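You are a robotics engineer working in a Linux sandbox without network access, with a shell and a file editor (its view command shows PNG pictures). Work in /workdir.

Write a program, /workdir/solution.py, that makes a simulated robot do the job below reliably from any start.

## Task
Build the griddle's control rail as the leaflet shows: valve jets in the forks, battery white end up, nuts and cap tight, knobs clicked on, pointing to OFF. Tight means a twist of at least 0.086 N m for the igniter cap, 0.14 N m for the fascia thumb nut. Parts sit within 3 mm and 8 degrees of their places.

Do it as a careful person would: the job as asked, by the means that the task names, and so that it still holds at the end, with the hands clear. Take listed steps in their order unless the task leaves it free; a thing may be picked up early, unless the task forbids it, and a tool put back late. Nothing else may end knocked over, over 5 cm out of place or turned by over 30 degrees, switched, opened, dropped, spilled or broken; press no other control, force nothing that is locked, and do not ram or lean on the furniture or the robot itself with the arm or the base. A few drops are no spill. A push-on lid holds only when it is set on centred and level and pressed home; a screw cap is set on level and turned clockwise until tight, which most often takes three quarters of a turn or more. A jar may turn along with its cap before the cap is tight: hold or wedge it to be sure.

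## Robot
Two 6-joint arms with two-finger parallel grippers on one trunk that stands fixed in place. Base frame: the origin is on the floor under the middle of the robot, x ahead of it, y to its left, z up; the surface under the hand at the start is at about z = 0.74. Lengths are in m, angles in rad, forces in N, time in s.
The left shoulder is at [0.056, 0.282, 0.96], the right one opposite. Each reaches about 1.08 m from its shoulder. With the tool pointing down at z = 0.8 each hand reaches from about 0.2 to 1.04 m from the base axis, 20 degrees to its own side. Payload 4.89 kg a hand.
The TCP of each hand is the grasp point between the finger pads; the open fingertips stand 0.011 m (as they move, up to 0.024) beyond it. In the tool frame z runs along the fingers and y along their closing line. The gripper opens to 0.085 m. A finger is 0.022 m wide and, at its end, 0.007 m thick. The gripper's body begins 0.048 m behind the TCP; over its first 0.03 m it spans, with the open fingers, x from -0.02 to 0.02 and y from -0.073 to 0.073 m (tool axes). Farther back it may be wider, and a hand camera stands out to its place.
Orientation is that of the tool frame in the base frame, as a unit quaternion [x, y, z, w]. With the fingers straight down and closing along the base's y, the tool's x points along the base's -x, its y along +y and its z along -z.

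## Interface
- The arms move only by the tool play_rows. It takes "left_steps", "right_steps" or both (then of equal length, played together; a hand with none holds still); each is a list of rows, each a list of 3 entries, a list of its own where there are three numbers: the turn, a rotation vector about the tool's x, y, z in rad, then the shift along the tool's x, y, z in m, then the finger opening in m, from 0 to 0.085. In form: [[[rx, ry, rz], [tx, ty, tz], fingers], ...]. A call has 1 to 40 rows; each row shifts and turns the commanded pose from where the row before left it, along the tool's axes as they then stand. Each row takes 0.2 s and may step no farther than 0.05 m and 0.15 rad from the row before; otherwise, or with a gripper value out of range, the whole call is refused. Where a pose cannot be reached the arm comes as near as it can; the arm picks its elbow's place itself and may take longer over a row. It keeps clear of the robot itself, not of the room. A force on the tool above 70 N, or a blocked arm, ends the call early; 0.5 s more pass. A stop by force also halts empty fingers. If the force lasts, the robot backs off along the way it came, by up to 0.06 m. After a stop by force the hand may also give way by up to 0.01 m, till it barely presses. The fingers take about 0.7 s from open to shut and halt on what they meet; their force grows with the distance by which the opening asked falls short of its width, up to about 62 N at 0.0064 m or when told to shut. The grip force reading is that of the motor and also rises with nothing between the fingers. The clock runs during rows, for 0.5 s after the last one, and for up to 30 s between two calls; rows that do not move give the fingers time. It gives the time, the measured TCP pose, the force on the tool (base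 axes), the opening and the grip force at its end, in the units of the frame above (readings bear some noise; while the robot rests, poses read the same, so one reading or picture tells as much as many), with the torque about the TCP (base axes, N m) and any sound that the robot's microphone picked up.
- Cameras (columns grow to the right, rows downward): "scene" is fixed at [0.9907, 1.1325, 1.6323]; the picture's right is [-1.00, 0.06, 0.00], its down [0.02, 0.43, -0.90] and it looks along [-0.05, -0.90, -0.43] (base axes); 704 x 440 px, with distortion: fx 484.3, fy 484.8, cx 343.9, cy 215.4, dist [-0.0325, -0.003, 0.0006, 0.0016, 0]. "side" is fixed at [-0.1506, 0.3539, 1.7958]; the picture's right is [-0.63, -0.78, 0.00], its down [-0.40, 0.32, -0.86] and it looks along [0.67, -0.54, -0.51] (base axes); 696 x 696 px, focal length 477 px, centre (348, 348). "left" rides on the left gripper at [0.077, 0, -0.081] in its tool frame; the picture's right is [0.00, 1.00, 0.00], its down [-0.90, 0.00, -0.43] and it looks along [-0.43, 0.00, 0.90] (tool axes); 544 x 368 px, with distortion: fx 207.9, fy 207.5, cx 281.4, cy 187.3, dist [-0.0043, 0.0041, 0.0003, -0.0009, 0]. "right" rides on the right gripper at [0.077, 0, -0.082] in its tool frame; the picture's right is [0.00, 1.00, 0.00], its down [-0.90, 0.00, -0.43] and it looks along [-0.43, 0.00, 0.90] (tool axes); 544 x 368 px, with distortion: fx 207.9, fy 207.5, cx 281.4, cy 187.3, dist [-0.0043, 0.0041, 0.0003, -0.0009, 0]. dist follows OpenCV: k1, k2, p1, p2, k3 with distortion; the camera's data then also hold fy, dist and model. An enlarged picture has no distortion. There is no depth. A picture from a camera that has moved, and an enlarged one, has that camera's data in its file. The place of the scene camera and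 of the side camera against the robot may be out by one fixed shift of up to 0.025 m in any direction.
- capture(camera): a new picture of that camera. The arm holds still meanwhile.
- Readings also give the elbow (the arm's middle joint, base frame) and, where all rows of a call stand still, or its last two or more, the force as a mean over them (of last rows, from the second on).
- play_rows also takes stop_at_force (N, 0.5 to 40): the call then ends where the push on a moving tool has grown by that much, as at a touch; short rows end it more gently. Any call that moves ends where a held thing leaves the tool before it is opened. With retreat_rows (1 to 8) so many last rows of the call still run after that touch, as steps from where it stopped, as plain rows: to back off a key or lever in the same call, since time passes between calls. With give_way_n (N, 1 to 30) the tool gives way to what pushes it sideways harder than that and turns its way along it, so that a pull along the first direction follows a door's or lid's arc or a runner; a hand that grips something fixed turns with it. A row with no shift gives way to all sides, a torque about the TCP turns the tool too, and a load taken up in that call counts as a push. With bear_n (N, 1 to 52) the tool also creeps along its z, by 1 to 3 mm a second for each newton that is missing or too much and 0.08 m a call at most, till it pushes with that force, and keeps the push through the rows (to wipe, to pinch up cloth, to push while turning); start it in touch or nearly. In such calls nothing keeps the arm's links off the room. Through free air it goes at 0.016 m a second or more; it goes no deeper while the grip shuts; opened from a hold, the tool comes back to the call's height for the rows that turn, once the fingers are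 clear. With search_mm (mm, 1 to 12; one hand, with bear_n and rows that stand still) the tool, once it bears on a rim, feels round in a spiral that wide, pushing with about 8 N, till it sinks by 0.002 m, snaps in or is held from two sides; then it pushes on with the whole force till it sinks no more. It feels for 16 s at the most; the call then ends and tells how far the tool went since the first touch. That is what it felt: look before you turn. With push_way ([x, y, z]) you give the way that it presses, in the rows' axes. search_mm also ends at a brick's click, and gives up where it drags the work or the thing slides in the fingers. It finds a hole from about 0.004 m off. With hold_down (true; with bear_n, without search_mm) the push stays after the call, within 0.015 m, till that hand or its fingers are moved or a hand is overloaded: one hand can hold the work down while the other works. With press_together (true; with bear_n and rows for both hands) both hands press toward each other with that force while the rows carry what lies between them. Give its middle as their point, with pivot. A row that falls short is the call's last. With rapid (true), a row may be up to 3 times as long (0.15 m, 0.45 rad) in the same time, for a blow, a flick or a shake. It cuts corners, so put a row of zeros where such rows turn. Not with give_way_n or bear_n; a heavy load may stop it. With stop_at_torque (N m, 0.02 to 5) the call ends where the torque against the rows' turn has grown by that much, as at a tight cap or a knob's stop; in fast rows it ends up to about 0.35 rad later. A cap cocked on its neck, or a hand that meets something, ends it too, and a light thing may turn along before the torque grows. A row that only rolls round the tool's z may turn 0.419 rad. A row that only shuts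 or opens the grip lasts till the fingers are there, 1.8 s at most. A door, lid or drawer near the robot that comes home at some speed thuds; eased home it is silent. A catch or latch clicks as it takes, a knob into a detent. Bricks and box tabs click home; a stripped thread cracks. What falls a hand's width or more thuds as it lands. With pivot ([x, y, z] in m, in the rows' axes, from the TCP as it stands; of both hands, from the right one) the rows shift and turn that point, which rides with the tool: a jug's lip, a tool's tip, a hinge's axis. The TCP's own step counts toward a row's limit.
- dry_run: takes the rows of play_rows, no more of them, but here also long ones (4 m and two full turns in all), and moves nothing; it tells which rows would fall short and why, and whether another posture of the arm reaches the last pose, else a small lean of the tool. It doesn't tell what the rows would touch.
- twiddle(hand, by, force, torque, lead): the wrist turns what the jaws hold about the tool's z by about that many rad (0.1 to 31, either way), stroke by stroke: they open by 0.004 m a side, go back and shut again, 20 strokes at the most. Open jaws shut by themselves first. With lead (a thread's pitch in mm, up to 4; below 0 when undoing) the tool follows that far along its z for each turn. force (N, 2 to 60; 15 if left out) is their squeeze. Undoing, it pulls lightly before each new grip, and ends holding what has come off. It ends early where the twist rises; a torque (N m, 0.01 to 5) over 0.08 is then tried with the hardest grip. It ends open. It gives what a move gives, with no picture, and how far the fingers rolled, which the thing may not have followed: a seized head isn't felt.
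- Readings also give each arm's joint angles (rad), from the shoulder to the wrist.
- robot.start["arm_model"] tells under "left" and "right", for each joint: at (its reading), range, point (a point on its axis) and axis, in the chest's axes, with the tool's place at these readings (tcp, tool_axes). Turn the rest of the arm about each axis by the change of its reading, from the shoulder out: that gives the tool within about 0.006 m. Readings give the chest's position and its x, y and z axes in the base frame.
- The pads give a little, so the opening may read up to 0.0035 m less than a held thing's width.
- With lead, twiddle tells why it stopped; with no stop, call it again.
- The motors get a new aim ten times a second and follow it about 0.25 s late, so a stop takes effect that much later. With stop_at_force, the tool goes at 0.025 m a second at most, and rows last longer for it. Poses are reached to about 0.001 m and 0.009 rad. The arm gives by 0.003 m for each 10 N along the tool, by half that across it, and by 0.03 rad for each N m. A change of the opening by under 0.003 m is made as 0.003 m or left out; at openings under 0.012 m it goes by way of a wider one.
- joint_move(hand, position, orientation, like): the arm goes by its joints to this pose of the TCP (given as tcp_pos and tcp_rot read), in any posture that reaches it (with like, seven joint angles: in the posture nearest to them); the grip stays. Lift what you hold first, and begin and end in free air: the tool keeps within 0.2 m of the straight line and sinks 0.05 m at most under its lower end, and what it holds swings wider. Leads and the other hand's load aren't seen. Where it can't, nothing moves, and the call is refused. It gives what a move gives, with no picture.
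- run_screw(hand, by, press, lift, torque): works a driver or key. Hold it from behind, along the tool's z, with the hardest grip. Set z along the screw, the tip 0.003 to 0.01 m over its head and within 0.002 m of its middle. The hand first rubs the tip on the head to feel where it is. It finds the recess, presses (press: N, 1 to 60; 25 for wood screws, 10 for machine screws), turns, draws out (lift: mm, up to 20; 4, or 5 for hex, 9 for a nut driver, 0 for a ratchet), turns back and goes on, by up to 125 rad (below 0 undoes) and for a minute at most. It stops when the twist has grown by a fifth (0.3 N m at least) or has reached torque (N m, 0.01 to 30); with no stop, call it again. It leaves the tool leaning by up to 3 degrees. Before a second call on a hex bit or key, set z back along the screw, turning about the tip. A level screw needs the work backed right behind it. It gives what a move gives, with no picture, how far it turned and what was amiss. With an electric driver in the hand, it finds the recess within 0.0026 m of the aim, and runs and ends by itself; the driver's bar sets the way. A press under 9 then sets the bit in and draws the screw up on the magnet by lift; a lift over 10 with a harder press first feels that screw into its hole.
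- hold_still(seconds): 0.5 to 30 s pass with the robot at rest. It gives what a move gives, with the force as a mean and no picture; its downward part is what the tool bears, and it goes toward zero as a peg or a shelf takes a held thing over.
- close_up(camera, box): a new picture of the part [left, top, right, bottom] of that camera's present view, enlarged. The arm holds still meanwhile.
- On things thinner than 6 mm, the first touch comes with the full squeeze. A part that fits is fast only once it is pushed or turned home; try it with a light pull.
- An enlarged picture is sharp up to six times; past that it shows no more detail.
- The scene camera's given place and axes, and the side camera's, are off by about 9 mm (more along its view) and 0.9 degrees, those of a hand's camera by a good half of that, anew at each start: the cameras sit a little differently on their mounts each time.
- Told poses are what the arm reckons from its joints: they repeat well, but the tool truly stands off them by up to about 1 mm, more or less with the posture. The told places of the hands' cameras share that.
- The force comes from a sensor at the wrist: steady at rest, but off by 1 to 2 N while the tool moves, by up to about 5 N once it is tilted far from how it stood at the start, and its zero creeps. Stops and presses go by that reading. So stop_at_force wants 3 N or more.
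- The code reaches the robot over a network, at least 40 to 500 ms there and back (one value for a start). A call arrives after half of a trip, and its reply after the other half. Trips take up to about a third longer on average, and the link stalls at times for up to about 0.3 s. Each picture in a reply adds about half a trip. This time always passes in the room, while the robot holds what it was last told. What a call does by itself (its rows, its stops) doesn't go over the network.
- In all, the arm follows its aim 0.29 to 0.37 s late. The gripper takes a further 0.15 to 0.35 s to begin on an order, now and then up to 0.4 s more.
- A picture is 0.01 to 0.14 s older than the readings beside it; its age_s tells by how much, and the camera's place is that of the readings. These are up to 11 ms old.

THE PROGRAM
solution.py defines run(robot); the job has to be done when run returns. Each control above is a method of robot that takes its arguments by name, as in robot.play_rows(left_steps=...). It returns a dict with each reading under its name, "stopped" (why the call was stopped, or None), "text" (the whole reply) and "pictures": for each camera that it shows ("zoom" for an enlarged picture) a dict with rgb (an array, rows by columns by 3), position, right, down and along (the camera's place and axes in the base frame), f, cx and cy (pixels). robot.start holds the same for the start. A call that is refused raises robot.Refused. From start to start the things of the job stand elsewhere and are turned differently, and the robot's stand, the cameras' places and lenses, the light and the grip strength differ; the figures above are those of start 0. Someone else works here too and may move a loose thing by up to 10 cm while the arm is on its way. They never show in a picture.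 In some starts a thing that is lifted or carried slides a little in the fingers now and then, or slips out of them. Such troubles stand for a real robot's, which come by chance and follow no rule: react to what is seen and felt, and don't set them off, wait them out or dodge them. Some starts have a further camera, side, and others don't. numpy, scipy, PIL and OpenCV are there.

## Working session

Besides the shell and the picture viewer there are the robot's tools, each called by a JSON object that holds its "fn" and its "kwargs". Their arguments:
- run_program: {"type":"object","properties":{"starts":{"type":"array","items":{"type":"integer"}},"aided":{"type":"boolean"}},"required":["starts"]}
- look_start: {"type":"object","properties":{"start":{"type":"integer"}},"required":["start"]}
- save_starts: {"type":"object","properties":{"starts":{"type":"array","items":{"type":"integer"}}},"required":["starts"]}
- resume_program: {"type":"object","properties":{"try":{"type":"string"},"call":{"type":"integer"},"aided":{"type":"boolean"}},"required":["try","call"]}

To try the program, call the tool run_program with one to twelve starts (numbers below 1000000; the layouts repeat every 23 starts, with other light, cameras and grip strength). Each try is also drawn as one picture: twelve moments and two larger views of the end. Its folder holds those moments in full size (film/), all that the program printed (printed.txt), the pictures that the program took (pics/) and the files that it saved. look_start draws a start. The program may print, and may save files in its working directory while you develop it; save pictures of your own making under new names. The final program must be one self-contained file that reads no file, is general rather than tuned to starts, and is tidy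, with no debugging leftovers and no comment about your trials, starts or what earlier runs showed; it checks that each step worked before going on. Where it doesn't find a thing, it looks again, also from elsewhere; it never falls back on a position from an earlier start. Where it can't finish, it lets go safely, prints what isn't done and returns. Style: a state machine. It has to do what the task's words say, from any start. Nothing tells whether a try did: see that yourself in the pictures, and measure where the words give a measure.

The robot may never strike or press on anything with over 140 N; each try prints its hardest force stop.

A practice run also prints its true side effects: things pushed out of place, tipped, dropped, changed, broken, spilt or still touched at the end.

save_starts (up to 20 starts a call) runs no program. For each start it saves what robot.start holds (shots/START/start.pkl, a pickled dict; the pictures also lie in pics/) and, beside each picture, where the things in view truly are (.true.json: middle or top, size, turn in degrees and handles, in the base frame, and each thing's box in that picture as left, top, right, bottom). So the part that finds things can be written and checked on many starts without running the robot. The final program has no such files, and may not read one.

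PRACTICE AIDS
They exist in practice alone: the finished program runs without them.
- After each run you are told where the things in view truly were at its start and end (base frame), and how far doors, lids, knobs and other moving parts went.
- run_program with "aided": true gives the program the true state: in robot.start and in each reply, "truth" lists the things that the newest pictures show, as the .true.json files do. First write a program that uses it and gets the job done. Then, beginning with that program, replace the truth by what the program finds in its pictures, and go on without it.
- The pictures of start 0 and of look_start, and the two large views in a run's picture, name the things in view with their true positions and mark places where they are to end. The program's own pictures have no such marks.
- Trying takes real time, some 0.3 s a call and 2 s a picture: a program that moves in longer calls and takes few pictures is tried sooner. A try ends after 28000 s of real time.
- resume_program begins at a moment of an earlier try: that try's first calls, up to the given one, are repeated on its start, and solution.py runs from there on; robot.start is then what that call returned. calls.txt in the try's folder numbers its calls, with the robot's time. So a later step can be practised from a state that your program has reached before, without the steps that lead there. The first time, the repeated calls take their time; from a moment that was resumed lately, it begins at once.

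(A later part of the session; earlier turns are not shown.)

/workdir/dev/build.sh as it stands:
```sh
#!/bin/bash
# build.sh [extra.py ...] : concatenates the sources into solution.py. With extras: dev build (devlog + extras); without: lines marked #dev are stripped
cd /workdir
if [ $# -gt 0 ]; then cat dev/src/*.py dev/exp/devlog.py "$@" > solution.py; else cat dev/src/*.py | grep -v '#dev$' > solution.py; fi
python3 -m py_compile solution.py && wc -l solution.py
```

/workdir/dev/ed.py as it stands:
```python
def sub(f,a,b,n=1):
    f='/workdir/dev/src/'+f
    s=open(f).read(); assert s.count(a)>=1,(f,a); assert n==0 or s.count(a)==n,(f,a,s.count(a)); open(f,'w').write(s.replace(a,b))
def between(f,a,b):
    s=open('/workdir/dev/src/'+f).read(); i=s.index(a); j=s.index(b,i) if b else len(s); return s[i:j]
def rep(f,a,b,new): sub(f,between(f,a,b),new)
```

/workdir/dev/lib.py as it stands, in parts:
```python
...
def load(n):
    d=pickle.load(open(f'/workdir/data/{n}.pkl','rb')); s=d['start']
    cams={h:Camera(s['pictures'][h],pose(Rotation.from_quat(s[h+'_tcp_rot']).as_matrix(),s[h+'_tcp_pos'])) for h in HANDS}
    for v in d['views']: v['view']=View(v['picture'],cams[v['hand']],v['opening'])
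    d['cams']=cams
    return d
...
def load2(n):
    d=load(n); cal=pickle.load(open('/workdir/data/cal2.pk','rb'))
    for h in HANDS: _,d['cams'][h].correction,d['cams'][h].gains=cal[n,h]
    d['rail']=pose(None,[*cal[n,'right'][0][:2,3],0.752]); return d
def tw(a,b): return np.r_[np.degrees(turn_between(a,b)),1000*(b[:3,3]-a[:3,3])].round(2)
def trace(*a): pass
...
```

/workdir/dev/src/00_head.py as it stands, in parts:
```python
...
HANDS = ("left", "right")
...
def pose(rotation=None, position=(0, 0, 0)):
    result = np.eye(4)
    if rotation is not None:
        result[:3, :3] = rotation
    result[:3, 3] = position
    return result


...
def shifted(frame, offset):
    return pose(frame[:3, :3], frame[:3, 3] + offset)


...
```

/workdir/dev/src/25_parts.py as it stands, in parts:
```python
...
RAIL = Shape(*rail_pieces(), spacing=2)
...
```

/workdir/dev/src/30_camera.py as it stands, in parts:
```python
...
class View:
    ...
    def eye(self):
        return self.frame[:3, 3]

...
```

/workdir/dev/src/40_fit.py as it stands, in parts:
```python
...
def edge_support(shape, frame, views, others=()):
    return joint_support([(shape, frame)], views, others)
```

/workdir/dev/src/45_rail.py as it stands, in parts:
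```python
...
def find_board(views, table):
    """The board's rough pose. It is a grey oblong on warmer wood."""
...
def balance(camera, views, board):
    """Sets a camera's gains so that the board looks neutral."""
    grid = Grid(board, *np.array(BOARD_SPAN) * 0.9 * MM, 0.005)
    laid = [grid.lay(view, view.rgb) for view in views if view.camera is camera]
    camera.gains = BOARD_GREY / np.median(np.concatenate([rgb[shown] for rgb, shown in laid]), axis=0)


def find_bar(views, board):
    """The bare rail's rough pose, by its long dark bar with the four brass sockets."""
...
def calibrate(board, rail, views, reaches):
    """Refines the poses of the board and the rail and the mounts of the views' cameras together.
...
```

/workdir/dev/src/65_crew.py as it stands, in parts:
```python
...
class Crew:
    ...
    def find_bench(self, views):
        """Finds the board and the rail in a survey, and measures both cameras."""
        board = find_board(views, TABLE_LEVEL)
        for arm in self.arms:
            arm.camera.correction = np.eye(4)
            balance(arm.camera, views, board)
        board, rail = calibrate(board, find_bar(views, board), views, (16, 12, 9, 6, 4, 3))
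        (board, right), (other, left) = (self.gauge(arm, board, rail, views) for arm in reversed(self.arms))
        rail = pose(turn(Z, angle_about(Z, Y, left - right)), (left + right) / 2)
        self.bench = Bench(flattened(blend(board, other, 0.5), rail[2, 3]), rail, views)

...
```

```bash
cd /workdir/dev; python3 - <<'EOF'
from ed import *
sub('65_crew.py','''        board, rail = calibrate(board, find_bar(views, board), views, (16, 12, 9, 6, 4, 3))
''','''        board, rail = calibrate(board, board, views, (16, 12, 9, 6, 4, 3))
        trace("rough", edge_support(RAIL, rail, views))  #dev
        if edge_support(RAIL, rail, views) < 0.4:
            board, rail = calibrate(board, find_bar(views, board), views, (16, 12, 9, 6, 4, 3))
''')
EOF
cat > _q.py <<'EOF'
from lib import *
import lib; lib.trace=print
cal=pickle.load(open('/workdir/data/cal2.pk','rb'))
for n in (0,3,11,14,17,19):
    d=load(n); sv=[v['view'] for v in d['views'] if v['tag']=='survey']; t=time.time()
    B=find_board(sv,0.74)
    for h in HANDS: balance(d['cams'][h],sv,B)
    B1,R=calibrate(B,shifted(B,(0.05,0.06,0)),sv,(16,12,9,6,4,3)); s0=edge_support(RAIL,R,sv)
    B2,R2=calibrate(B1,find_bar(sv,B1),sv,(16,12,9,6,4,3)); s2=edge_support(RAIL,R2,sv)
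    for h in HANDS: d['cams'][h].correction=np.eye(4)
    B,R=calibrate(B,B,sv,(16,12,9,6,4,3))
    print(n,'wrong',s0,'refound',s2,'nominal',edge_support(RAIL,R,sv),tw(R,R2))
EOF
timeout 500 python3 _q.py; ./build.sh dev/exp/none.py
```

```text
bar 0.2409227043390274 [  0.     0.     1.   787.81 -65.25 794.86]
0 wrong 0.16132332508332922 refound 0.8485120751292384 nominal 0.8489847687005907 [ 0.   -0.    0.   -0.03  0.01 -0.  ]
bar 0.2707650065422058 [  0.     0.     0.   789.35 -13.73 791.49]
3 wrong 0.1496057366155506 refound 0.825106812355078 nominal 0.8249915013694189 [-0. -0.  0. -0.  0.  0.]
bar 0.24900537729263306 [  0.     0.     1.   792.44 -65.09 789.38]
11 wrong 0.14926173475734558 refound 0.7851239404632234 nominal 0.7856309803614725 [ 0.    0.    0.   -0.   -0.01 -0.02]
bar 0.25864967703819275 [  0.     0.    -1.   793.01  32.6  797.01]
14 wrong 0.13842659060031975 refound 0.7671191110482115 nominal 0.7671223406985314 [-0.   -0.    0.   -0.    0.    0.02]
bar 0.26800140738487244 [   0.      0.      0.    792.56 -114.28  794.61]
17 wrong 0.15135896287878925 refound 0.8191640658992893 nominal 0.8190864008349115 [-0.    0.   -0.    0.01 -0.01 -0.02]
bar 0.30178970098495483 [   0.      0.      1.    843.49 -161.35  791.92]
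19 wrong 0.20542381770114548 refound 0.8155585633680532 nominal 0.8146210486952594 [ 0.    0.    0.02  0.7  -0.08 -0.09]
2461 solution.py
```

{"fn": "run_program", "kwargs": {"starts": [1,2,0], "aided": true}}

```text
start 1: the program ran to its end; ended at 2004 s after 828 calls; force stops 0; side effects: none; picture: runs/014_start1/film.png
truly, at the start (base frame, m): gas valve middle [0.713, 0.313, 0.783], turned 74.0 degrees; gas valve middle [0.97, 0.321, 0.783], turned -27.0 degrees; gas valve middle [0.731, 0.172, 0.783], turned 88.0 degrees; gas valve middle [0.915, 0.395, 0.783], turned -11.0 degrees; igniter barrel middle [0.804, 0.339, 0.778], turned -104.0 degrees; igniter battery middle [0.657, -0.087, 0.765], turned 153.0 degrees; control fascia middle [0.975, -0.015, 0.757], turned -90.0 degrees; burner knob middle [0.669, -0.297, 0.753], turned -26.0 degrees; burner knob middle [0.781, -0.301, 0.765], turned 13.0 degrees; burner knob middle [0.934, -0.371, 0.765], turned 159.0 degrees; burner knob middle [0.84, -0.405, 0.765], turned -80.0 degrees; igniter cap middle [0.709, -0.062, 0.766], turned -108.0 degrees; fascia thumb nut middle [0.657, -0.028, 0.747], turned 150.0 degrees; fascia thumb nut middle [0.74, -0.2, 0.759], turned -90.0 degrees; gas rail middle [0.845, -0.002, 0.798], turned -90.0 degrees
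truly, at the end (base frame, m): gas valve middle [0.86, 0.065, 0.823], turned -89.0 degrees; gas valve middle [0.859, -0.095, 0.823], turned -90.0 degrees; gas valve middle [0.859, -0.16, 0.823], turned -88.0 degrees; gas valve middle [0.861, 0.13, 0.823], turned -89.0 degrees; igniter barrel middle [0.845, -0.015, 0.818], turned -178.0 degrees; igniter battery middle [0.844, -0.015, 0.829], turned 148.0 degrees; control fascia middle [0.846, -0.016, 0.824], turned -90.0 degrees; burner knob middle [0.845, -0.16, 0.846], turned -92.0 degrees; burner knob middle [0.846, 0.13, 0.846], turned -91.0 degrees; burner knob middle [0.846, 0.065, 0.846], turned -91.0 degrees; burner knob middle [0.845, -0.095, 0.846], turned -92.0 degrees; igniter cap middle [0.845, -0.015, 0.848], turned -131.0 degrees; fascia thumb nut middle [0.846, 0.18, 0.838], turned 151.0 degrees; fascia thumb nut middle [0.844, -0.21, 0.838], turned -111.0 degrees
pick: the fascia is not where it was
fasten: the fascia does not go into its place
fasten: the fascia does not go into its place
haul: the fingers met something beside the fascia
haul: the fascia is not where it was
fasten: the fascia does not go into its place
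haul: the fascia is not where it was
The control rail is built.

start 2: the program ran to its end; ended at 1355 s after 517 calls; force stops 0; side effects: none; picture: runs/014_start2/film.png
truly, at the start (base frame, m): gas valve middle [0.894, 0.22, 0.783], turned 30.0 degrees; gas valve middle [0.711, 0.277, 0.783], turned -176.0 degrees; gas valve middle [0.693, 0.104, 0.783], turned -55.0 degrees; gas valve middle [0.774, 0.275, 0.783], turned 21.0 degrees; igniter barrel middle [0.712, -0.026, 0.778], turned 55.0 degrees; igniter battery middle [0.708, -0.1, 0.777], turned 168.0 degrees; control fascia middle [0.925, -0.115, 0.757], turned -90.0 degrees; burner knob middle [0.662, -0.521, 0.765], turned -147.0 degrees; burner knob middle [0.703, -0.331, 0.765], turned -41.0 degrees; burner knob middle [0.876, -0.508, 0.765], turned -52.0 degrees; burner knob middle [0.919, -0.447, 0.765], turned 166.0 degrees; igniter cap middle [0.606, -0.162, 0.754], turned 72.0 degrees; fascia thumb nut middle [0.626, -0.086, 0.747], turned 157.0 degrees; fascia thumb nut middle [0.664, -0.011, 0.759], turned 77.0 degrees
truly, at the end (base frame, m): gas valve middle [0.809, 0.031, 0.823], turned -90.0 degrees; gas valve middle [0.81, -0.194, 0.823], turned -90.0 degrees; gas valve middle [0.81, -0.259, 0.823], turned -89.0 degrees; gas valve middle [0.809, -0.034, 0.823], turned -90.0 degrees; igniter barrel middle [0.795, -0.114, 0.818], turned 1.0 degrees; igniter battery middle [0.794, -0.114, 0.829], turned 170.0 degrees; control fascia middle [0.795, -0.113, 0.824], turned -90.0 degrees; burner knob middle [0.795, 0.031, 0.846], turned -91.0 degrees; burner knob middle [0.795, -0.034, 0.846], turned -91.0 degrees; burner knob middle [0.795, -0.194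, 0.846], turned -92.0 degrees; burner knob middle [0.796, -0.259, 0.846], turned -89.0 degrees; igniter cap middle [0.795, -0.114, 0.848], turned 50.0 degrees; fascia thumb nut middle [0.795, -0.309, 0.838], turned 141.0 degrees; fascia thumb nut middle [0.794, 0.081, 0.838], turned 80.0 degrees
look_round: the rail was not seen clearly
look_round: the rail was not seen clearly
The control rail is built.

start 0: the program ran to its end; ended at 1191 s after 503 calls; force stops 0; side effects: none; picture: runs/014_start0/film.png
truly, at the start (base frame, m): gas valve middle [0.934, 0.297, 0.783], turned -42.0 degrees; gas valve middle [0.751, 0.214, 0.783], turned 58.0 degrees; gas valve middle [0.658, 0.285, 0.783], turned 84.0 degrees; gas valve middle [0.839, 0.268, 0.783], turned 95.0 degrees; igniter barrel middle [0.699, 0.148, 0.778], turned -30.0 degrees; igniter battery middle [0.636, 0.017, 0.765], turned -115.0 degrees; control fascia middle [0.925, -0.065, 0.757], turned -90.0 degrees; burner knob middle [0.744, -0.505, 0.753], turned 88.0 degrees; burner knob middle [0.67, -0.471, 0.765], turned 120.0 degrees; burner knob middle [0.894, -0.357, 0.765], turned -160.0 degrees; burner knob middle [0.772, -0.454, 0.765], turned -91.0 degrees; igniter cap middle [0.608, -0.164, 0.754], turned -98.0 degrees; fascia thumb nut middle [0.631, -0.22, 0.747], turned 64.0 degrees; fascia thumb nut middle [0.67, -0.247, 0.759], turned -84.0 degrees; gas rail middle [0.795, -0.052, 0.798], turned -90.0 degrees
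truly, at the end (base frame, m): gas valve middle [0.809, 0.015, 0.823], turned -90.0 degrees; gas valve middle [0.81, -0.145, 0.823], turned -90.0 degrees; gas valve middle [0.809, 0.08, 0.823], turned -90.0 degrees; gas valve middle [0.809, -0.21, 0.823], turned -90.0 degrees; igniter barrel middle [0.795, -0.065, 0.818], turned -89.0 degrees; igniter battery middle [0.795, -0.065, 0.829], turned -128.0 degrees; control fascia middle [0.794, -0.065, 0.824], turned -90.0 degrees; burner knob middle [0.795, 0.08, 0.846], turned -90.0 degrees; burner knob middle [0.795, 0.015, 0.846], turned -90.0 degrees; burner knob middle [0.795, -0.21, 0.846], turned -89.0 degrees; burner knob middle [0.795, -0.145, 0.846], turned -90.0 degrees; igniter cap middle [0.795, -0.065, 0.848], turned -117.0 degrees; fascia thumb nut middle [0.795, -0.26, 0.838], turned -83.0 degrees; fascia thumb nut middle [0.795, 0.13, 0.838], turned -77.0 degrees
pick: the right arm was stopped on its way: stopped in row 4 (right hand): the held thing left the tool; the commanded pose is now the measured one
The control rail is built.
```

```bash
cd /workdir/runs/014_start2; awk '/MOVE nut/{f=1} f' log.txt | grep -v '^\[[0-9]*\]    [.*]' | grep -v STATE | sed 's/; the commanded pose.*//; s/push_way.: \[[^]]*\]//' | cut -c1-420 | head -100
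```

```text
[313] MOVE nut [625.8 -85.2 746.2] yaw -1.6 tilt 0.2 s 0.79 ('right', True, 0.004) [ 0.7948 -0.3088  0.8297]
[315] refound nut [625.5 -85.5 746.1] yaw -1.7 tilt 0.2 s 0.83 [-0.3233 -0.3218 -0.0713]
[317]    > 12 r {'stop_at_force': 5} [625.3 -85.3 766.7] F [-0.4  0.1  0.6] M [ 0.   -0.06 -0.05] w 0.0324 head pan, tilt: [-0.119, 0.775]
[319] shut 0.0215 0.0216
[322] hold 0.68 True [ 0.02  0.   -0.15  0.01  0.14 -0.54]
[322] hold 0.68 False [ 0.01  0.49 -0.04  0.09  0.13 -0.68]
[322] track 0.75 [ 0.    0.   -0.    0.28  0.15 -0.08]
[322] counterpart [-0.   -0.    0.   -0.07  0.12 -0.  ]
[326]    > 12 r {'stop_at_force': 4} [ 794.8 -308.5  869.7] F [-0.2 -0.8  0.1] M [ 0.01  0.02 -0.02] w 0.0216 head pan, tilt: [-0.119, 0.775] | stopped in row 6 (right hand): the force on the tool changed by as much as was asked
[326] touch (13.02, array([-0.2 ,  0.18]), array([-0.02, -0.  ,  0.19]))
[327]    > 4 r {'bear_n': 5, '} [ 794.7 -308.8  867.1] F [-0.7 -0.5 -0.1] M [-0.05 -0.02 -0.03] w 0.0216 head pan, tilt: [-0.119, 0.775]
[327] bear (10.42, array([-0.3 , -0.12]), array([-0.02, -0.  ,  0.19]))
[328] truth [('fascia thumb nut', [0.795, -0.309, 0.847], 144.0, 1, [0.84, 0.855]), ('fascia thumb nut', [0.664, -0.011, 0.759], 77.0, 0, [0.752, 0.766])]
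[329]    > 4 r {'bear_n': 2, '} [ 794.7 -308.6  864.2] F [-0.2 -0.9 -0.2] M [ 0.02  0.   -0.04] w 0.0216 head pan, tilt: [-0.119, 0.775]
[330]    > twiddle r {'by': 6.3, 'force': 15, 'torque': 0.19, 'lead': 1.0} [ 794.8 -309.5  862.2] F [0.  0.6 0.7] M [-0.1   0.02 -0.03] w 0.0324 head pan, tilt: [-0.119, 0.775] | fingers rolled: 6.301 | strokes: 4
[330] twiddled (5.52, array([-0.19, -0.66]), array([ 0.32,  0.09, -1.07]))
[331] truth [('fascia thumb nut', [0.795, -0.309, 0.842], 143.0, 0, [0.835, 0.849]), ('fascia thumb nut', [0.664, -0.011, 0.759], 77.0, 0, [0.752, 0.766])]
[332]    > twiddle r {'by': 6.3, 'force': 15, 'torque': 0.19, 'lead': 1.0} [ 794.1 -309.6  861.3] F [0.4 0.8 0.2] M [-0.1   0.04 -0.03] w 0.0324 head pan, tilt: [-0.119, 0.775] | fingers rolled: 6.301 | strokes: 4
[332] twiddled (4.62, array([-0.99, -0.54]), array([ 0.7 ,  0.43, -2.1 ]))
[333] truth [('fascia thumb nut', [0.795, -0.309, 0.841], 143.0, 0, [0.834, 0.848]), ('fascia thumb nut', [0.664, -0.011, 0.759], 77.0, 0, [0.752, 0.766])]
[334]    > twiddle r {'by': 6.3, 'force': 15, 'torque': 0.19, 'lead': 1.0} [ 795.1 -309.5  860.9] F [-0.1  0.8 -0.2] M [-0.11 -0.02 -0.03] w 0.0324 head pan, tilt: [-0.119, 0.775] | fingers rolled: 6.301 | strokes: 4
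[334] twiddled (4.23, array([ 0.07, -0.28]), array([ 1.06,  0.4 , -3.13]))
[335] truth [('fascia thumb nut', [0.795, -0.309, 0.84], 142.0, 0, [0.833, 0.847]), ('fascia thumb nut', [0.664, -0.011, 0.759], 77.0, 0, [0.752, 0.766])]
[336]    > twiddle r {'by': 6.3, 'force': 15, 'torque': 0.19, 'lead': 1.0} [ 794.4 -310.   860. ] F [0.2 0.8 0.7] M [-0.12  0.02 -0.03] w 0.0324 head pan, tilt: [-0.119, 0.775] | fingers rolled: 6.301 | strokes: 4
[336] twiddled (3.34, array([-0.66, -0.4 ]), array([ 1.81,  0.72, -4.51]))
[337] truth [('fascia thumb nut', [0.795, -0.309, 0.839], 141.0, 0, [0.832, 0.846]), ('fascia thumb nut', [0.664, -0.011, 0.759], 77.0, 0, [0.752, 0.766])]
[338]    > twiddle r {'by': 6.3, 'force': 15, 'torque': 0.19, 'lead': 1.0} [ 794.3 -310.1  858.7] F [-0.1  0.6  0.2] M [-0.11 -0.02 -0.03] w 0.0328 head pan, tilt: [-0.119, 0.775] | fingers rolled: 6.301 | strokes: 4
[338] twiddled (2.07, array([-0.93,  0.05]), array([ 2.8 ,  1.46, -5.66]))
[339] truth [('fascia thumb nut', [0.795, -0.309, 0.838], 140.0, 0, [0.831, 0.845]), ('fascia thumb nut', [0.664, -0.011, 0.759], 77.0, 0, [0.752, 0.766])]
[342] after 0.82 [ 0.1  -0.06  0.03 -0.27 -0.04 -0.2 ]
[342] truth [('fascia thumb nut', [0.795, -0.309, 0.838], 140.0, 0, [0.831, 0.845]), ('fascia thumb nut', [0.664, -0.011, 0.759], 77.0, 0, [0.752, 0.766]), ('gas rail', [0.794, -0.101, 0.798], -90.0, 0, [0.752, 0.844])]
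[342] DONE nut True
[342] SAVED state7.pk
[342] MOVE nut [663.4 -10.2 759.3] yaw -4.9 tilt 0.0 s 0.62 ('left', True, 0.004) [0.7946 0.0813 0.8297]
[345] refound nut [663.7 -10.7 759.2] yaw -5.1 tilt 0.0 s 0.82 [ 0.2305 -0.4315 -0.0746]
[347]    > 13 l {'stop_at_force': 5} [663.6 -11.  780.6] F [ 0.  -0.1  0.6] M [0.01 0.   0.01] w 0.0328 head pan, tilt: [-0.119, 0.775]
[349] shut 0.0215 0.0216
[352] hold 0.72 True [ 0.02  0.01 -0.09  0.02  0.12  0.46]
[352] hold 0.75 False [ 0.01  0.97 -0.08  0.67  0.11 -0.17]
[352] track 0.73 [-0.   -0.   -0.   -0.72 -0.75  1.16]
[352] counterpart [ 0.   -0.   -0.   -0.52  0.43 -0.  ]
[356]    > 12 l {'stop_at_force': 4} [793.5  80.8 865. ] F [-0.2  0.4  1.5] M [-0.02  0.02  0.  ] w 0.0216 head pan, tilt: [-0.119, 0.775] | stopped in row 10 (left hand): the force on the tool changed by as much as was asked
[356] touch (6.08, array([ 0.1 , -0.04]), array([0.11, 0.11, 0.21]))
[357]    > 4 l {'bear_n': 5, '} [793.5  80.8 865. ] F [-1.   0.6  4.5] M [-0.01  0.01  0.  ] w 0.0216 head pan, tilt: [-0.119, 0.775]
[357] bear (6.08, array([ 0.15, -0.05]), array([ 0.1 , -0.  ,  0.21]))
[358] truth [('fascia thumb nut', [0.795, -0.309, 0.838], 141.0, 0, [0.831, 0.845]), ('fascia thumb nut', [0.794, 0.081, 0.843], 82.0, 0, [0.836, 0.85])]
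[359]    > 4 l {'bear_n': 2, '} [793.5  80.8 865. ] F [0.  0.1 2.8] M [0.01 0.01 0.  ] w 0.0216 head pan, tilt: [-0.119, 0.775]
[360]    > twiddle l {'by': 6.3, 'force': 15, 'torque': 0.19, 'lead': 1.0} [794.3  80.1 863.7] F [-0.4  0.4  0.9] M [-0.06 -0.05 -0.02] w 0.0328 head pan, tilt: [-0.119, 0.775] | fingers rolled: 6.301 | strokes: 4
[360] twiddled (4.78, array([ 1.15, -0.55]), array([ 0.51, -0.4 , -0.85]))
[361] truth [('fascia thumb nut', [0.795, -0.309, 0.838], 141.0, 0, [0.831, 0.845]), ('fascia thumb nut', [0.794, 0.081, 0.842], 81.0, 0, [0.835, 0.849])]
[362]    > twiddle l {'by': 6.3, 'force': 15, 'torque': 0.19, 'lead': 1.0} [793.2  80.3 863. ] F [-0.4  0.3  0.4] M [-0.06 -0.06 -0.02] w 0.0328 head pan, tilt: [-0.119, 0.775] | fingers rolled: 6.301 | strokes: 4
[362] twiddled (4.09, array([ 0.03, -0.18]), array([ 0.86, -0.34, -1.88]))
[363] truth [('fascia thumb nut', [0.795, -0.309, 0.838], 141.0, 0, [0.831, 0.845]), ('fascia thumb nut', [0.794, 0.081, 0.841], 80.0, 0, [0.834, 0.848])]
[364]    > twiddle l {'by': 6.3, 'force': 15, 'torque': 0.19, 'lead': 1.0} [793.5  80.1 862.1] F [0.2 0.6 0.4] M [-0.09  0.04  0.  ] w 0.0328 head pan, tilt: [-0.119, 0.775] | fingers rolled: 6.301 | strokes: 4
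[364] twiddled (3.19, array([ 0.33, -0.04]), array([ 1.56, -0.31, -2.92]))
[365] truth [('fascia thumb nut', [0.795, -0.309, 0.838], 140.0, 0, [0.831, 0.845]), ('fascia thumb nut', [0.794, 0.081, 0.84], 80.0, 0, [0.833, 0.847])]
[366]    > twiddle l {'by': 6.3, 'force': 15, 'torque': 0.19, 'lead': 1.0} [793.9  79.8 861. ] F [-0.7  0.7  0.7] M [-0.12 -0.08 -0.01] w 0.0328 head pan, tilt: [-0.119, 0.775] | fingers rolled: 6.301 | strokes: 4
[366] twiddled (2.1, array([ 0.66, -0.1 ]), array([ 2.04, -0.15, -3.62]))
[367] truth [('fascia thumb nut', [0.795, -0.309, 0.838], 140.0, 0, [0.831, 0.845]), ('fascia thumb nut', [0.794, 0.081, 0.839], 80.0, 0, [0.832, 0.846])]
[368]    > twiddle l {'by': 6.3, 'force': 15, 'torque': 0.19, 'lead': 1.0} [793.5  80.  859.9] F [-0.4  0.2  0.6] M [-0.03 -0.05 -0.02] w 0.0328 head pan, tilt: [-0.119, 0.775] | fingers rolled: 6.301 | strokes: 4
[368] twiddled (1.01, array([0.43, 0.3 ]), array([ 2.47, -0.43, -5.37]))
[369] truth [('fascia thumb nut', [0.795, -0.309, 0.838], 140.0, 0, [0.831, 0.845]), ('fascia thumb nut', [0.794, 0.081, 0.838], 80.0, 0, [0.831, 0.845])]
[372] after 0.81 [ 0.1  -0.09 -0.03  0.21 -0.1  -0.32]
[372] truth [('fascia thumb nut', [0.795, -0.309, 0.838], 140.0, 0, [0.831, 0.845]), ('fascia thumb nut', [0.794, 0.081, 0.838], 80.0, 0, [0.831, 0.845]), ('gas rail', [0.794, -0.101, 0.798], -90.0, 0, [0.752, 0.844])]
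[372] DONE nut True
[372] SAVED state8.pk
[372] MOVE battery [707.8 -99.1 777.4] yaw -5.2 tilt 0.0 s 0.86 ('right', True, 0.004) [ 0.7941 -0.1144  0.7957]
[375] refound battery [707.6 -99.1 777.4] yaw -8.9 tilt 0.0 s 0.87 [-0.1684 -0.0589 -0.0846]
[377]    > 13 r {'stop_at_force': 5} [708.1 -99.7 812.6] F [-0.2  0.8  0.6] M [-0.11 -0.03 -0.01] w 0.0248 head pan, tilt: [-0.119, 0.775]
[379] shut 0.0141 0.014
[382] hold 0.52 False [ 0.03  0.01  0.01 -0.    0.25  1.45]
[382] hold 0.56 True [ -0.24 -13.35  -1.51   1.08  -0.15   3.34]
[382] track 0.74 [ 0.    0.   -0.   -0.2   0.8   0.53]
[382] counterpart [ 0.   -0.    0.   -0.67 -0.02 -0.  ]
[386]    > 20 r {'stop_at_force': 4} [ 803.  -111.3  903.8] F [0.2 0.1 0.4] M [-0.05  0.02 -0.05] w 0.014 head pan, tilt: [-0.119, 0.775] | stopped in row 8 (right hand): the force on the tool changed by as much as was asked
[387] hold 0.45 False [ 0.01 -0.    0.22  0.02 -0.07  0.25]
[387] hold 0.49 True [-0.07 13.63  0.03  0.16 -0.09 -0.  ]
[387] height (45.95, array([-5.63, -2.17]), array([-3.21, 13.26,  1.22]))
[388]    > 3 r {'bear_n': 5, ', 'search_mm': 3} [ 805.2 -111.   895.7] F [1.  0.8 0.3] M [-0.08 -0.1  -0.01] w 0.014 the right tool went since the first touch: [0.0021, 0.0003, -0.0077] | head pan, tilt: [-0.119, 0.775] | stopped in row 3 (right hand): it sank and bears again, or is held from two sides
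[389]    > 5 r {'bear_n': 2, '} [ 805.5 -111.   895.3] F [1.1 0.4 2.6] M [-0.1  -0.01 -0.04] w 0.014 head pan, tilt: [-0.119, 0.775]
[390] hold 0.5 True [ 0.03  0.01 -0.12 -1.33 -0.09  5.32]
[390] hold 0.53 False [ 0.07 12.4  -0.42  0.38 -0.03 -0.05]
[390] height (31.85, array([-2.53, -1.77]), array([-3.06, 12.83,  1.23]))
[393] hold 0.33 False [-0.08  0.01 -0.06  0.   -0.12  0.1 ]
[393] hold 0.48 True [  0.06 -13.09   0.37   0.49   0.04   0.32]
[393] track 0.73 [ 0.    0.    0.   -1.19 -0.14  0.34]
[393] counterpart [ 0.    0.   -0.    0.25 -0.12  0.  ]
[397]    > 20 r {'stop_at_force': 4} [ 803.2 -111.   903.5] F [ 0.8  0.8 -0.1] M [-0.12  0.1  -0.03] w 0.014 head pan, tilt: [-0.119, 0.775] | stopped in row 11 (right hand): the force on the tool changed by as much as was asked
[398] hold 0.4 False [ 0.02 -0.    0.51  0.01  0.02 -0.3 ]
[398] hold 0.44 True [-0.05 14.43  0.07  1.12 -0.08 -0.03]
[398] height (40.42, array([-6.58, -1.94]), array([-3.47, 13.98, -0.38]))
[399]    > 3 r {'bear_n': 5, ', 'search_mm': 3} [ 804.2 -109.5  877.7] F [-0.2  0.5  0.3] M [-0.09  0.   -0.05] w 0.014 the right tool went since the first touch: [0.0007, 0.0015, -0.0192] | head pan, tilt: [-0.119, 0.775] | stopped in row 3 (right hand): it sank and bears again, or is held from two sides
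[400]    > 5 r {'bear_n': 2, '} [ 804.2 -109.5  877.4] F [-0.2  0.4  0.5] M [-0.07 -0.02 -0.05] w 0.014 head pan, tilt: [-0.119, 0.775]
[400] height (13.93, array([-3.78, -0.93]), array([-3.96, 12.41, -1.22]))
[403] after 0.37 [-0.05  0.07 -0.    0.48  0.31  0.09]
[403] truth [('igniter battery', [0.793, -0.114, 0.829], 168.0, 0, [0.804, 0.854]), ('gas rail', [0.794, -0.101, 0.798], -90.0, 0, [0.752, 0.844])]
[403] DONE battery False
[403] SAVED state9.pk
[403] MOVE cap [ 605.8 -161.2  754. ] yaw 3.2 tilt 0.0 s 0.84 ('right', True, 0.004) [ 0.7927 -0.1138  0.8307]
[405] refound cap [ 605.7 -161.3  754. ] yaw 3.8 tilt 0.0 s 0.86 [-0.1437 -0.0909  0.0183]
```

View /workdir/runs/014_start2/film.png

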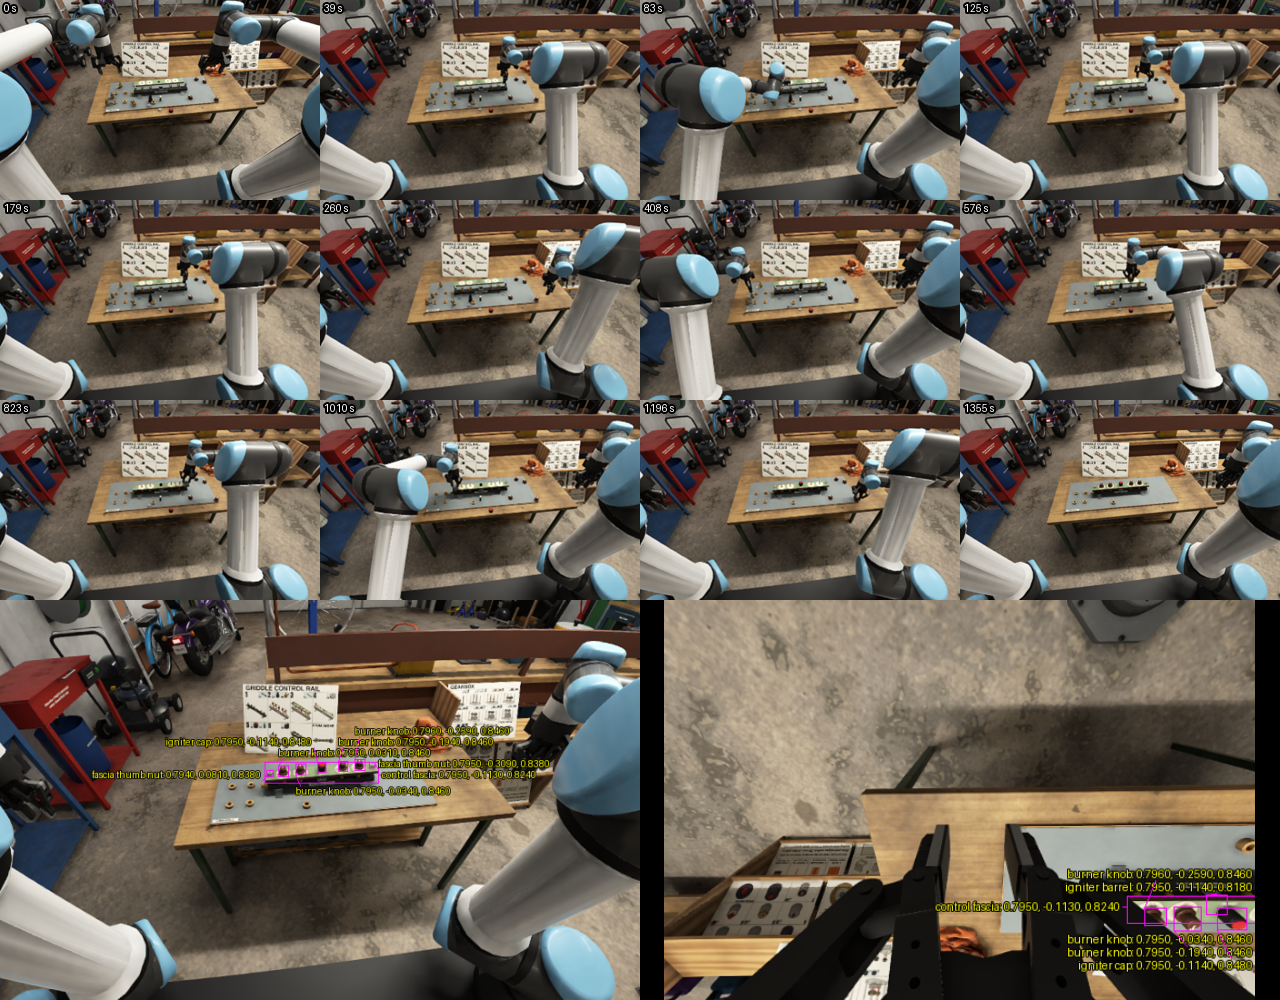

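```bash
cd /workdir/runs/014_start2; cat > /workdir/dev/lg.sh <<'EOF'
#!/bin/bash
# lg.sh RUN FROM_REGEX [N] [WIDTH]: filtered log
awk -v p="$2" '$0~p{f=1} f' /workdir/runs/$1/log.txt | grep -v '^\[[0-9]*\]    [.*]' | grep -v 'STATE\|SAVED\|truth' | sed 's/; the commanded pose.*//; s/, .push_way.: \[[^]]*\]//; s/head pan, tilt: \[[^]]*\]//; s/the force on the tool changed by as much as was asked/touch/; s/array//g' | tr -s ' ' | cut -c1-${4:-330} | head -${3:-60}
EOF
chmod +x /workdir/dev/lg.sh; /workdir/dev/lg.sh 014_start2 'MOVE cap' 62; grep "truth.*cap" log.txt | tail -4 | cut -c1-200; grep "truth.*knob" log.txt | tail -1 | cut -c1-400
```

```text
[403] MOVE cap [ 605.8 -161.2 754. ] yaw 3.2 tilt 0.0 s 0.84 ('right', True, 0.004) [ 0.7927 -0.1138 0.8307]
[405] refound cap [ 605.7 -161.3 754. ] yaw 3.8 tilt 0.0 s 0.86 [-0.1437 -0.0909 0.0183]
[407] > 12 r {'stop_at_force': 5} [ 606. -161.4 770. ] F [0.3 0.6 0.6] M [-0.08 0.03 -0.02] w 0.0404 
[409] shut 0.029 0.0288
[412] hold 0.7 True [ 0.06 -0.03 -0.1 0.02 0.46 1.26]
[412] hold 0.73 False [ 0.06 -0.31 -0.01 0.3 0.51 0.81]
[412] track 0.71 [ 0. 0. -0. 1.25 1.05 0.56]
[412] counterpart [ 0. 0. -0. -0.27 -0.12 -0. ]
[416] > 12 r {'stop_at_force': 4} [ 793.6 -113.4 873.5] F [0.2 0.3 0.3] M [-0.06 0. -0.03] w 0.0288 | stopped in row 7 (right hand): touch
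[416] touch (11.35, ([-0.17, -0.14]), ([-0.04, -0.15, 0.1 ]))
[417] > 4 r {'bear_n': 5} [ 793.8 -113.7 867.8] F [-0.2 -1.1 3.2] M [-0.13 -0.03 -0.05] w 0.0288 
[417] bear (5.65, ([-0.01, -0.57]), ([-0.28, -0.07, 0.1 ]))
[419] > 4 r {'bear_n': 2} [ 793.8 -113.8 867.8] F [-0.2 -0.7 0.8] M [-0.05 -0.07 -0.05] w 0.0288 
[420] > twiddle r {'by': 6.3, 'force': 15, 'torque': 0.12, 'lead': 2.0} [ 793.7 -113.7 866.2] F [ 0. 0.4 -0.1] M [-0.07 -0.01 -0.04] w 0.0424 | fingers rolled: 6.301 | strokes: 4
[420] twiddled (4.05, ([-0.25, -0.4 ]), ([ 0.03, 0.2 , -1.29]))
[422] > twiddle r {'by': 6.3, 'force': 15, 'torque': 0.12, 'lead': 2.0} [ 794.5 -114. 864.6] F [-0.1 0.5 0.5] M [-0.1 -0.04 -0.04] w 0.0424 | fingers rolled: 6.301 | strokes: 4
[422] twiddled (2.45, ([ 0.44, -0.71]), ([ 0. , 0.43, -2.22]))
[424] > twiddle r {'by': 6.3, 'force': 15, 'torque': 0.12, 'lead': 2.0} [ 794.3 -114. 864.7] F [0. 1. 0.] M [-0.14 -0.02 -0.04] w 0.0424 | fingers rolled: 0.157 | strokes: 2 | stopped: the twist at the wrist rose to the torque asked for
[424] twiddled (2.55, ([ 0.44, -0.54]), ([ 0.24, 0.36, -18.4 ]))
[428] after 0.82 [ 0.2 -0.01 -0.16 0.37 -0.52 2.13]
[428] DONE cap True
[428] MOVE knob [ 662. -520. 765.4] yaw -57.7 tilt 0.0 s 0.80 ('right', True, 0.004) [0.7938 0.0323 0.8327]
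[430] refound knob [ 662. -519.9 765.3] yaw -57.6 tilt 0.0 s 0.79 [-0.077 0.1663 -0.117 ]
[432] > 13 r {'stop_at_force': 5} [ 662.4 -519.7 786.1] F [-0.2 1.3 0.3] M [-0.18 -0.03 0. ] w 0.0356 
[434] shut 0.024 0.024
[437] hold 0.66 True [ 0.08 -0. -1.96 -0.02 0.35 0.74]
[437] hold 0.67 False [ 0.07 0.04 -1.87 0.49 0.36 -0.17]
[437] track 0.74 [-0. -0. 0. -0.16 0.11 -0.1 ]
[437] counterpart [ 0. -0. -0. -0.05 -0.34 -0. ]
[441] > 15 r {'stop_at_force': 4} [793.8 31.3 884.4] F [ 0.3 0.2 -0.9] M [-0.04 0.04 -0.05] w 0.024 | stopped in row 6 (right hand): touch
[441] touch (18.09, ([ 0.36, -0.53]), ([-0.19, -0.23, 0.06]))
[442] > 6 r {'bear_n': 10} [793.4 31.7 867.8] F [-1.5 -0.7 11. ] M [-0.09 -0.03 -0.02] w 0.024 
[442] bear 10 (1.5, ([ 0.03, -0.06]), ([-0.08, -0.34, 0.06]))
[443] > 6 r {'bear_n': 20} [793.7 31.6 867.7] F [-0.8 -1.7 20. ] M [-0.14 0.04 -0.02] w 0.024 
[443] bear 20 (1.4, ([ 0.33, -0.16]), ([-0.08, -0.34, 0.06]))
[444] > 6 r {'bear_n': 30} [793.5 31.3 866.6] F [-3. -2.4 29.9] M [-0.23 0.1 -0.01] w 0.024 | heard: snap
[444] bear 30 (0.3, ([ 0.13, -0.46]), ([-0.08, -0.34, 0.06]))
[445] > 6 r {'bear_n': 40} [793.6 31.5 865.6] F [-6. -4.1 40.1] M [-0.24 0.1 -0.03] w 0.024 
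[445] bear 40 (-0.7, ([ 0.36, -0.26]), ([-0.09, -0.57, 0.06]))
[446] > 6 r {'bear_n': 50} [793.8 31.6 865.6] F [-7.7 -5.4 51. ] M [-0.26 0.23 -0.02] w 0.024 
[446] bear 50 (-0.7, ([ 0.63, -0.16]), ([-0.09, -0.69, 0.06]))
[447] > 8 r {'bear_n': 2} [794. 31.5 865.7] F [2.9 0.1 1.4] M [-0.07 -0.24 -0.02] w 0.024 
[447] bear (-0.6, ([ 0.63, -0.26]), ([-0.08, -0.34, 0.18]))
[450] after 0.75 [ 0.1 0.11 -1.14 -0.26 -0.01 0.81]
[450] DONE knob True
[450] MOVE knob [ 702.9 -329.9 765.5] yaw 48.3 tilt 0.0 s 0.80 ('right', True, 0.004) [ 0.7937 -0.0326 0.8327]
[452] refound knob [ 703.3 -329.3 765.4] yaw 49.0 tilt 0.0 s 0.77 [ 0.4203 0.5885 -0.0831]
[454] > 12 r {'stop_at_force': 5} [ 702.6 -329.7 785.4] F [-0.3 -0.3 0.6] M [ 0.06 -0.06 -0.01] w 0.0356 
[456] shut 0.0241 0.024
[459] hold 0.69 True [ 0.1 0. -1.2 0.01 0.49 1.21]
[459] hold 0.69 False [ 0.08 -0.27 -1.47 0.66 0.49 0.07]
[459] track 0.65 [ 0. -0. 0. -0.08 -0.07 0.7 ]
[459] counterpart [ 0. -0. 0. -0.55 -0.33 -0. ]
[463] > 15 r {'stop_at_force': 4} [793.5 -33.9 884.6] F [ 0.3 0.8 -0.2] M [-0.11 0. -0.04] w 0.024 | stopped in row 8 (right hand): touch
[463] touch (17.03, ([ 0.73, -0.31]), ([ 0.2 , -0.25, -0.24]))
[464] > 6 r {'bear_n': 10} [793.4 -33.6 868.1] F [0.3 0.3 8.5] M [-0.13 0.07 -0.02] w 0.024 
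[464] bear 10 (0.54, ([0.71, 0.04]), ([ 0.29, -0.39, -0.24]))
[465] > 6 r {'bear_n': 20} [793.7 -33.5 867.9] F [-0.6 -1.2 19.9] M [-0.12 0.14 -0.03] w 0.024 
[465] bear 20 (0.34, ([1.09, 0.19]), ([ 0.38, -0.52, -0.24]))
[466] > 6 r {'bear_n': 30} [793.9 -33.5 867.7] F [-3.1 -2.3 28.9] M [-0.18 0.16 -0.03] w 0.024 
[466] bear 30 (0.14, ([1.41, 0.1 ]), ([ 0.23, -0.72, -0.27]))
[467] > 6 r {'bear_n': 40} [793.9 -33.6 865.9] F [-6. -3.6 39.4] M [-0.26 0.19 -0.07] w 0.024 | heard: snap
[421] truth [('igniter cap', [0.794, -0.114, 0.85], 68.0, 0, [0.836, 0.864])]
[423] truth [('igniter cap', [0.794, -0.114, 0.848], 68.0, 0, [0.834, 0.862])]
[425] truth [('igniter cap', [0.794, -0.114, 0.848], 50.0, 0, [0.834, 0.862])]
[428] truth [('igniter cap', [0.794, -0.114, 0.848], 50.0, 0, [0.834, 0.862]), ('gas rail', [0.794, -0.101, 0.798], -90.0, 0, [0.752, 0.844])]
[516] truth [('burner knob', [0.795, 0.031, 0.846], -91.0, 0, [0.833, 0.859]), ('burner knob', [0.795, -0.034, 0.846], -91.0, 0, [0.833, 0.859]), ('burner knob', [0.795, -0.194, 0.846], -92.0, 0, [0.833, 0.859]), ('burner knob', [0.796, -0.259, 0.846], -89.0, 0, [0.833, 0.859]), ('gas rail', [0.795, -0.101, 0.798], -90.0, 0, [0.752, 0.844])]
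```

```bash
cd /workdir/runs/014_start2; ls *.jpg | tr '\n' ' '; python3 - <<'EOF'
import cv2,numpy as np,glob
fs=['present_382.jpg','after_403.jpg','present_322.jpg','after_342.jpg']+sorted(glob.glob('present_41*.jpg'))[:1]+sorted(glob.glob('after_5*.jpg'))[-1:]
ims=[cv2.imread(f) for f in fs]; print([i.shape for i in ims])
cv2.imwrite('/tmp/m.png',np.vstack([np.hstack([cv2.resize(i,(544,368)) for i in ims[k:k+3]]) for k in (0,3)]))
EOF
```

```text
after_184.jpg after_202.jpg after_222.jpg after_256.jpg after_289.jpg after_313.jpg after_342.jpg after_372.jpg after_403.jpg after_428.jpg after_450.jpg after_472.jpg after_494.jpg after_516.jpg on_328.jpg on_358.jpg on_418.jpg present_175.jpg present_193.jpg present_213.jpg present_231.jpg present_244.jpg present_280.jpg present_304.jpg present_322.jpg present_352.jpg present_382.jpg present_393.jpg present_412.jpg present_437.jpg present_459.jpg present_481.jpg present_503.jpg refound_168.jpg refound_186.jpg refound_206.jpg refound_224.jpg refound_258.jpg refound_273.jpg refound_297.jpg refound_315.jpg refound_345.jpg refound_375.jpg refound_405.jpg refound_430.jpg refound_452.jpg refound_474.jpg refound_496.jpg tw_331.jpg tw_333.jpg tw_335.jpg tw_337.jpg tw_339.jpg tw_361.jpg tw_363.jpg tw_365.jpg tw_367.jpg tw_369.jpg tw_421.jpg tw_423.jpg tw_425.jpg [(371, 544, 3), (371, 544, 3), (371, 544, 3), (371, 544, 3), (371, 544, 3), (371, 544, 3)]
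```

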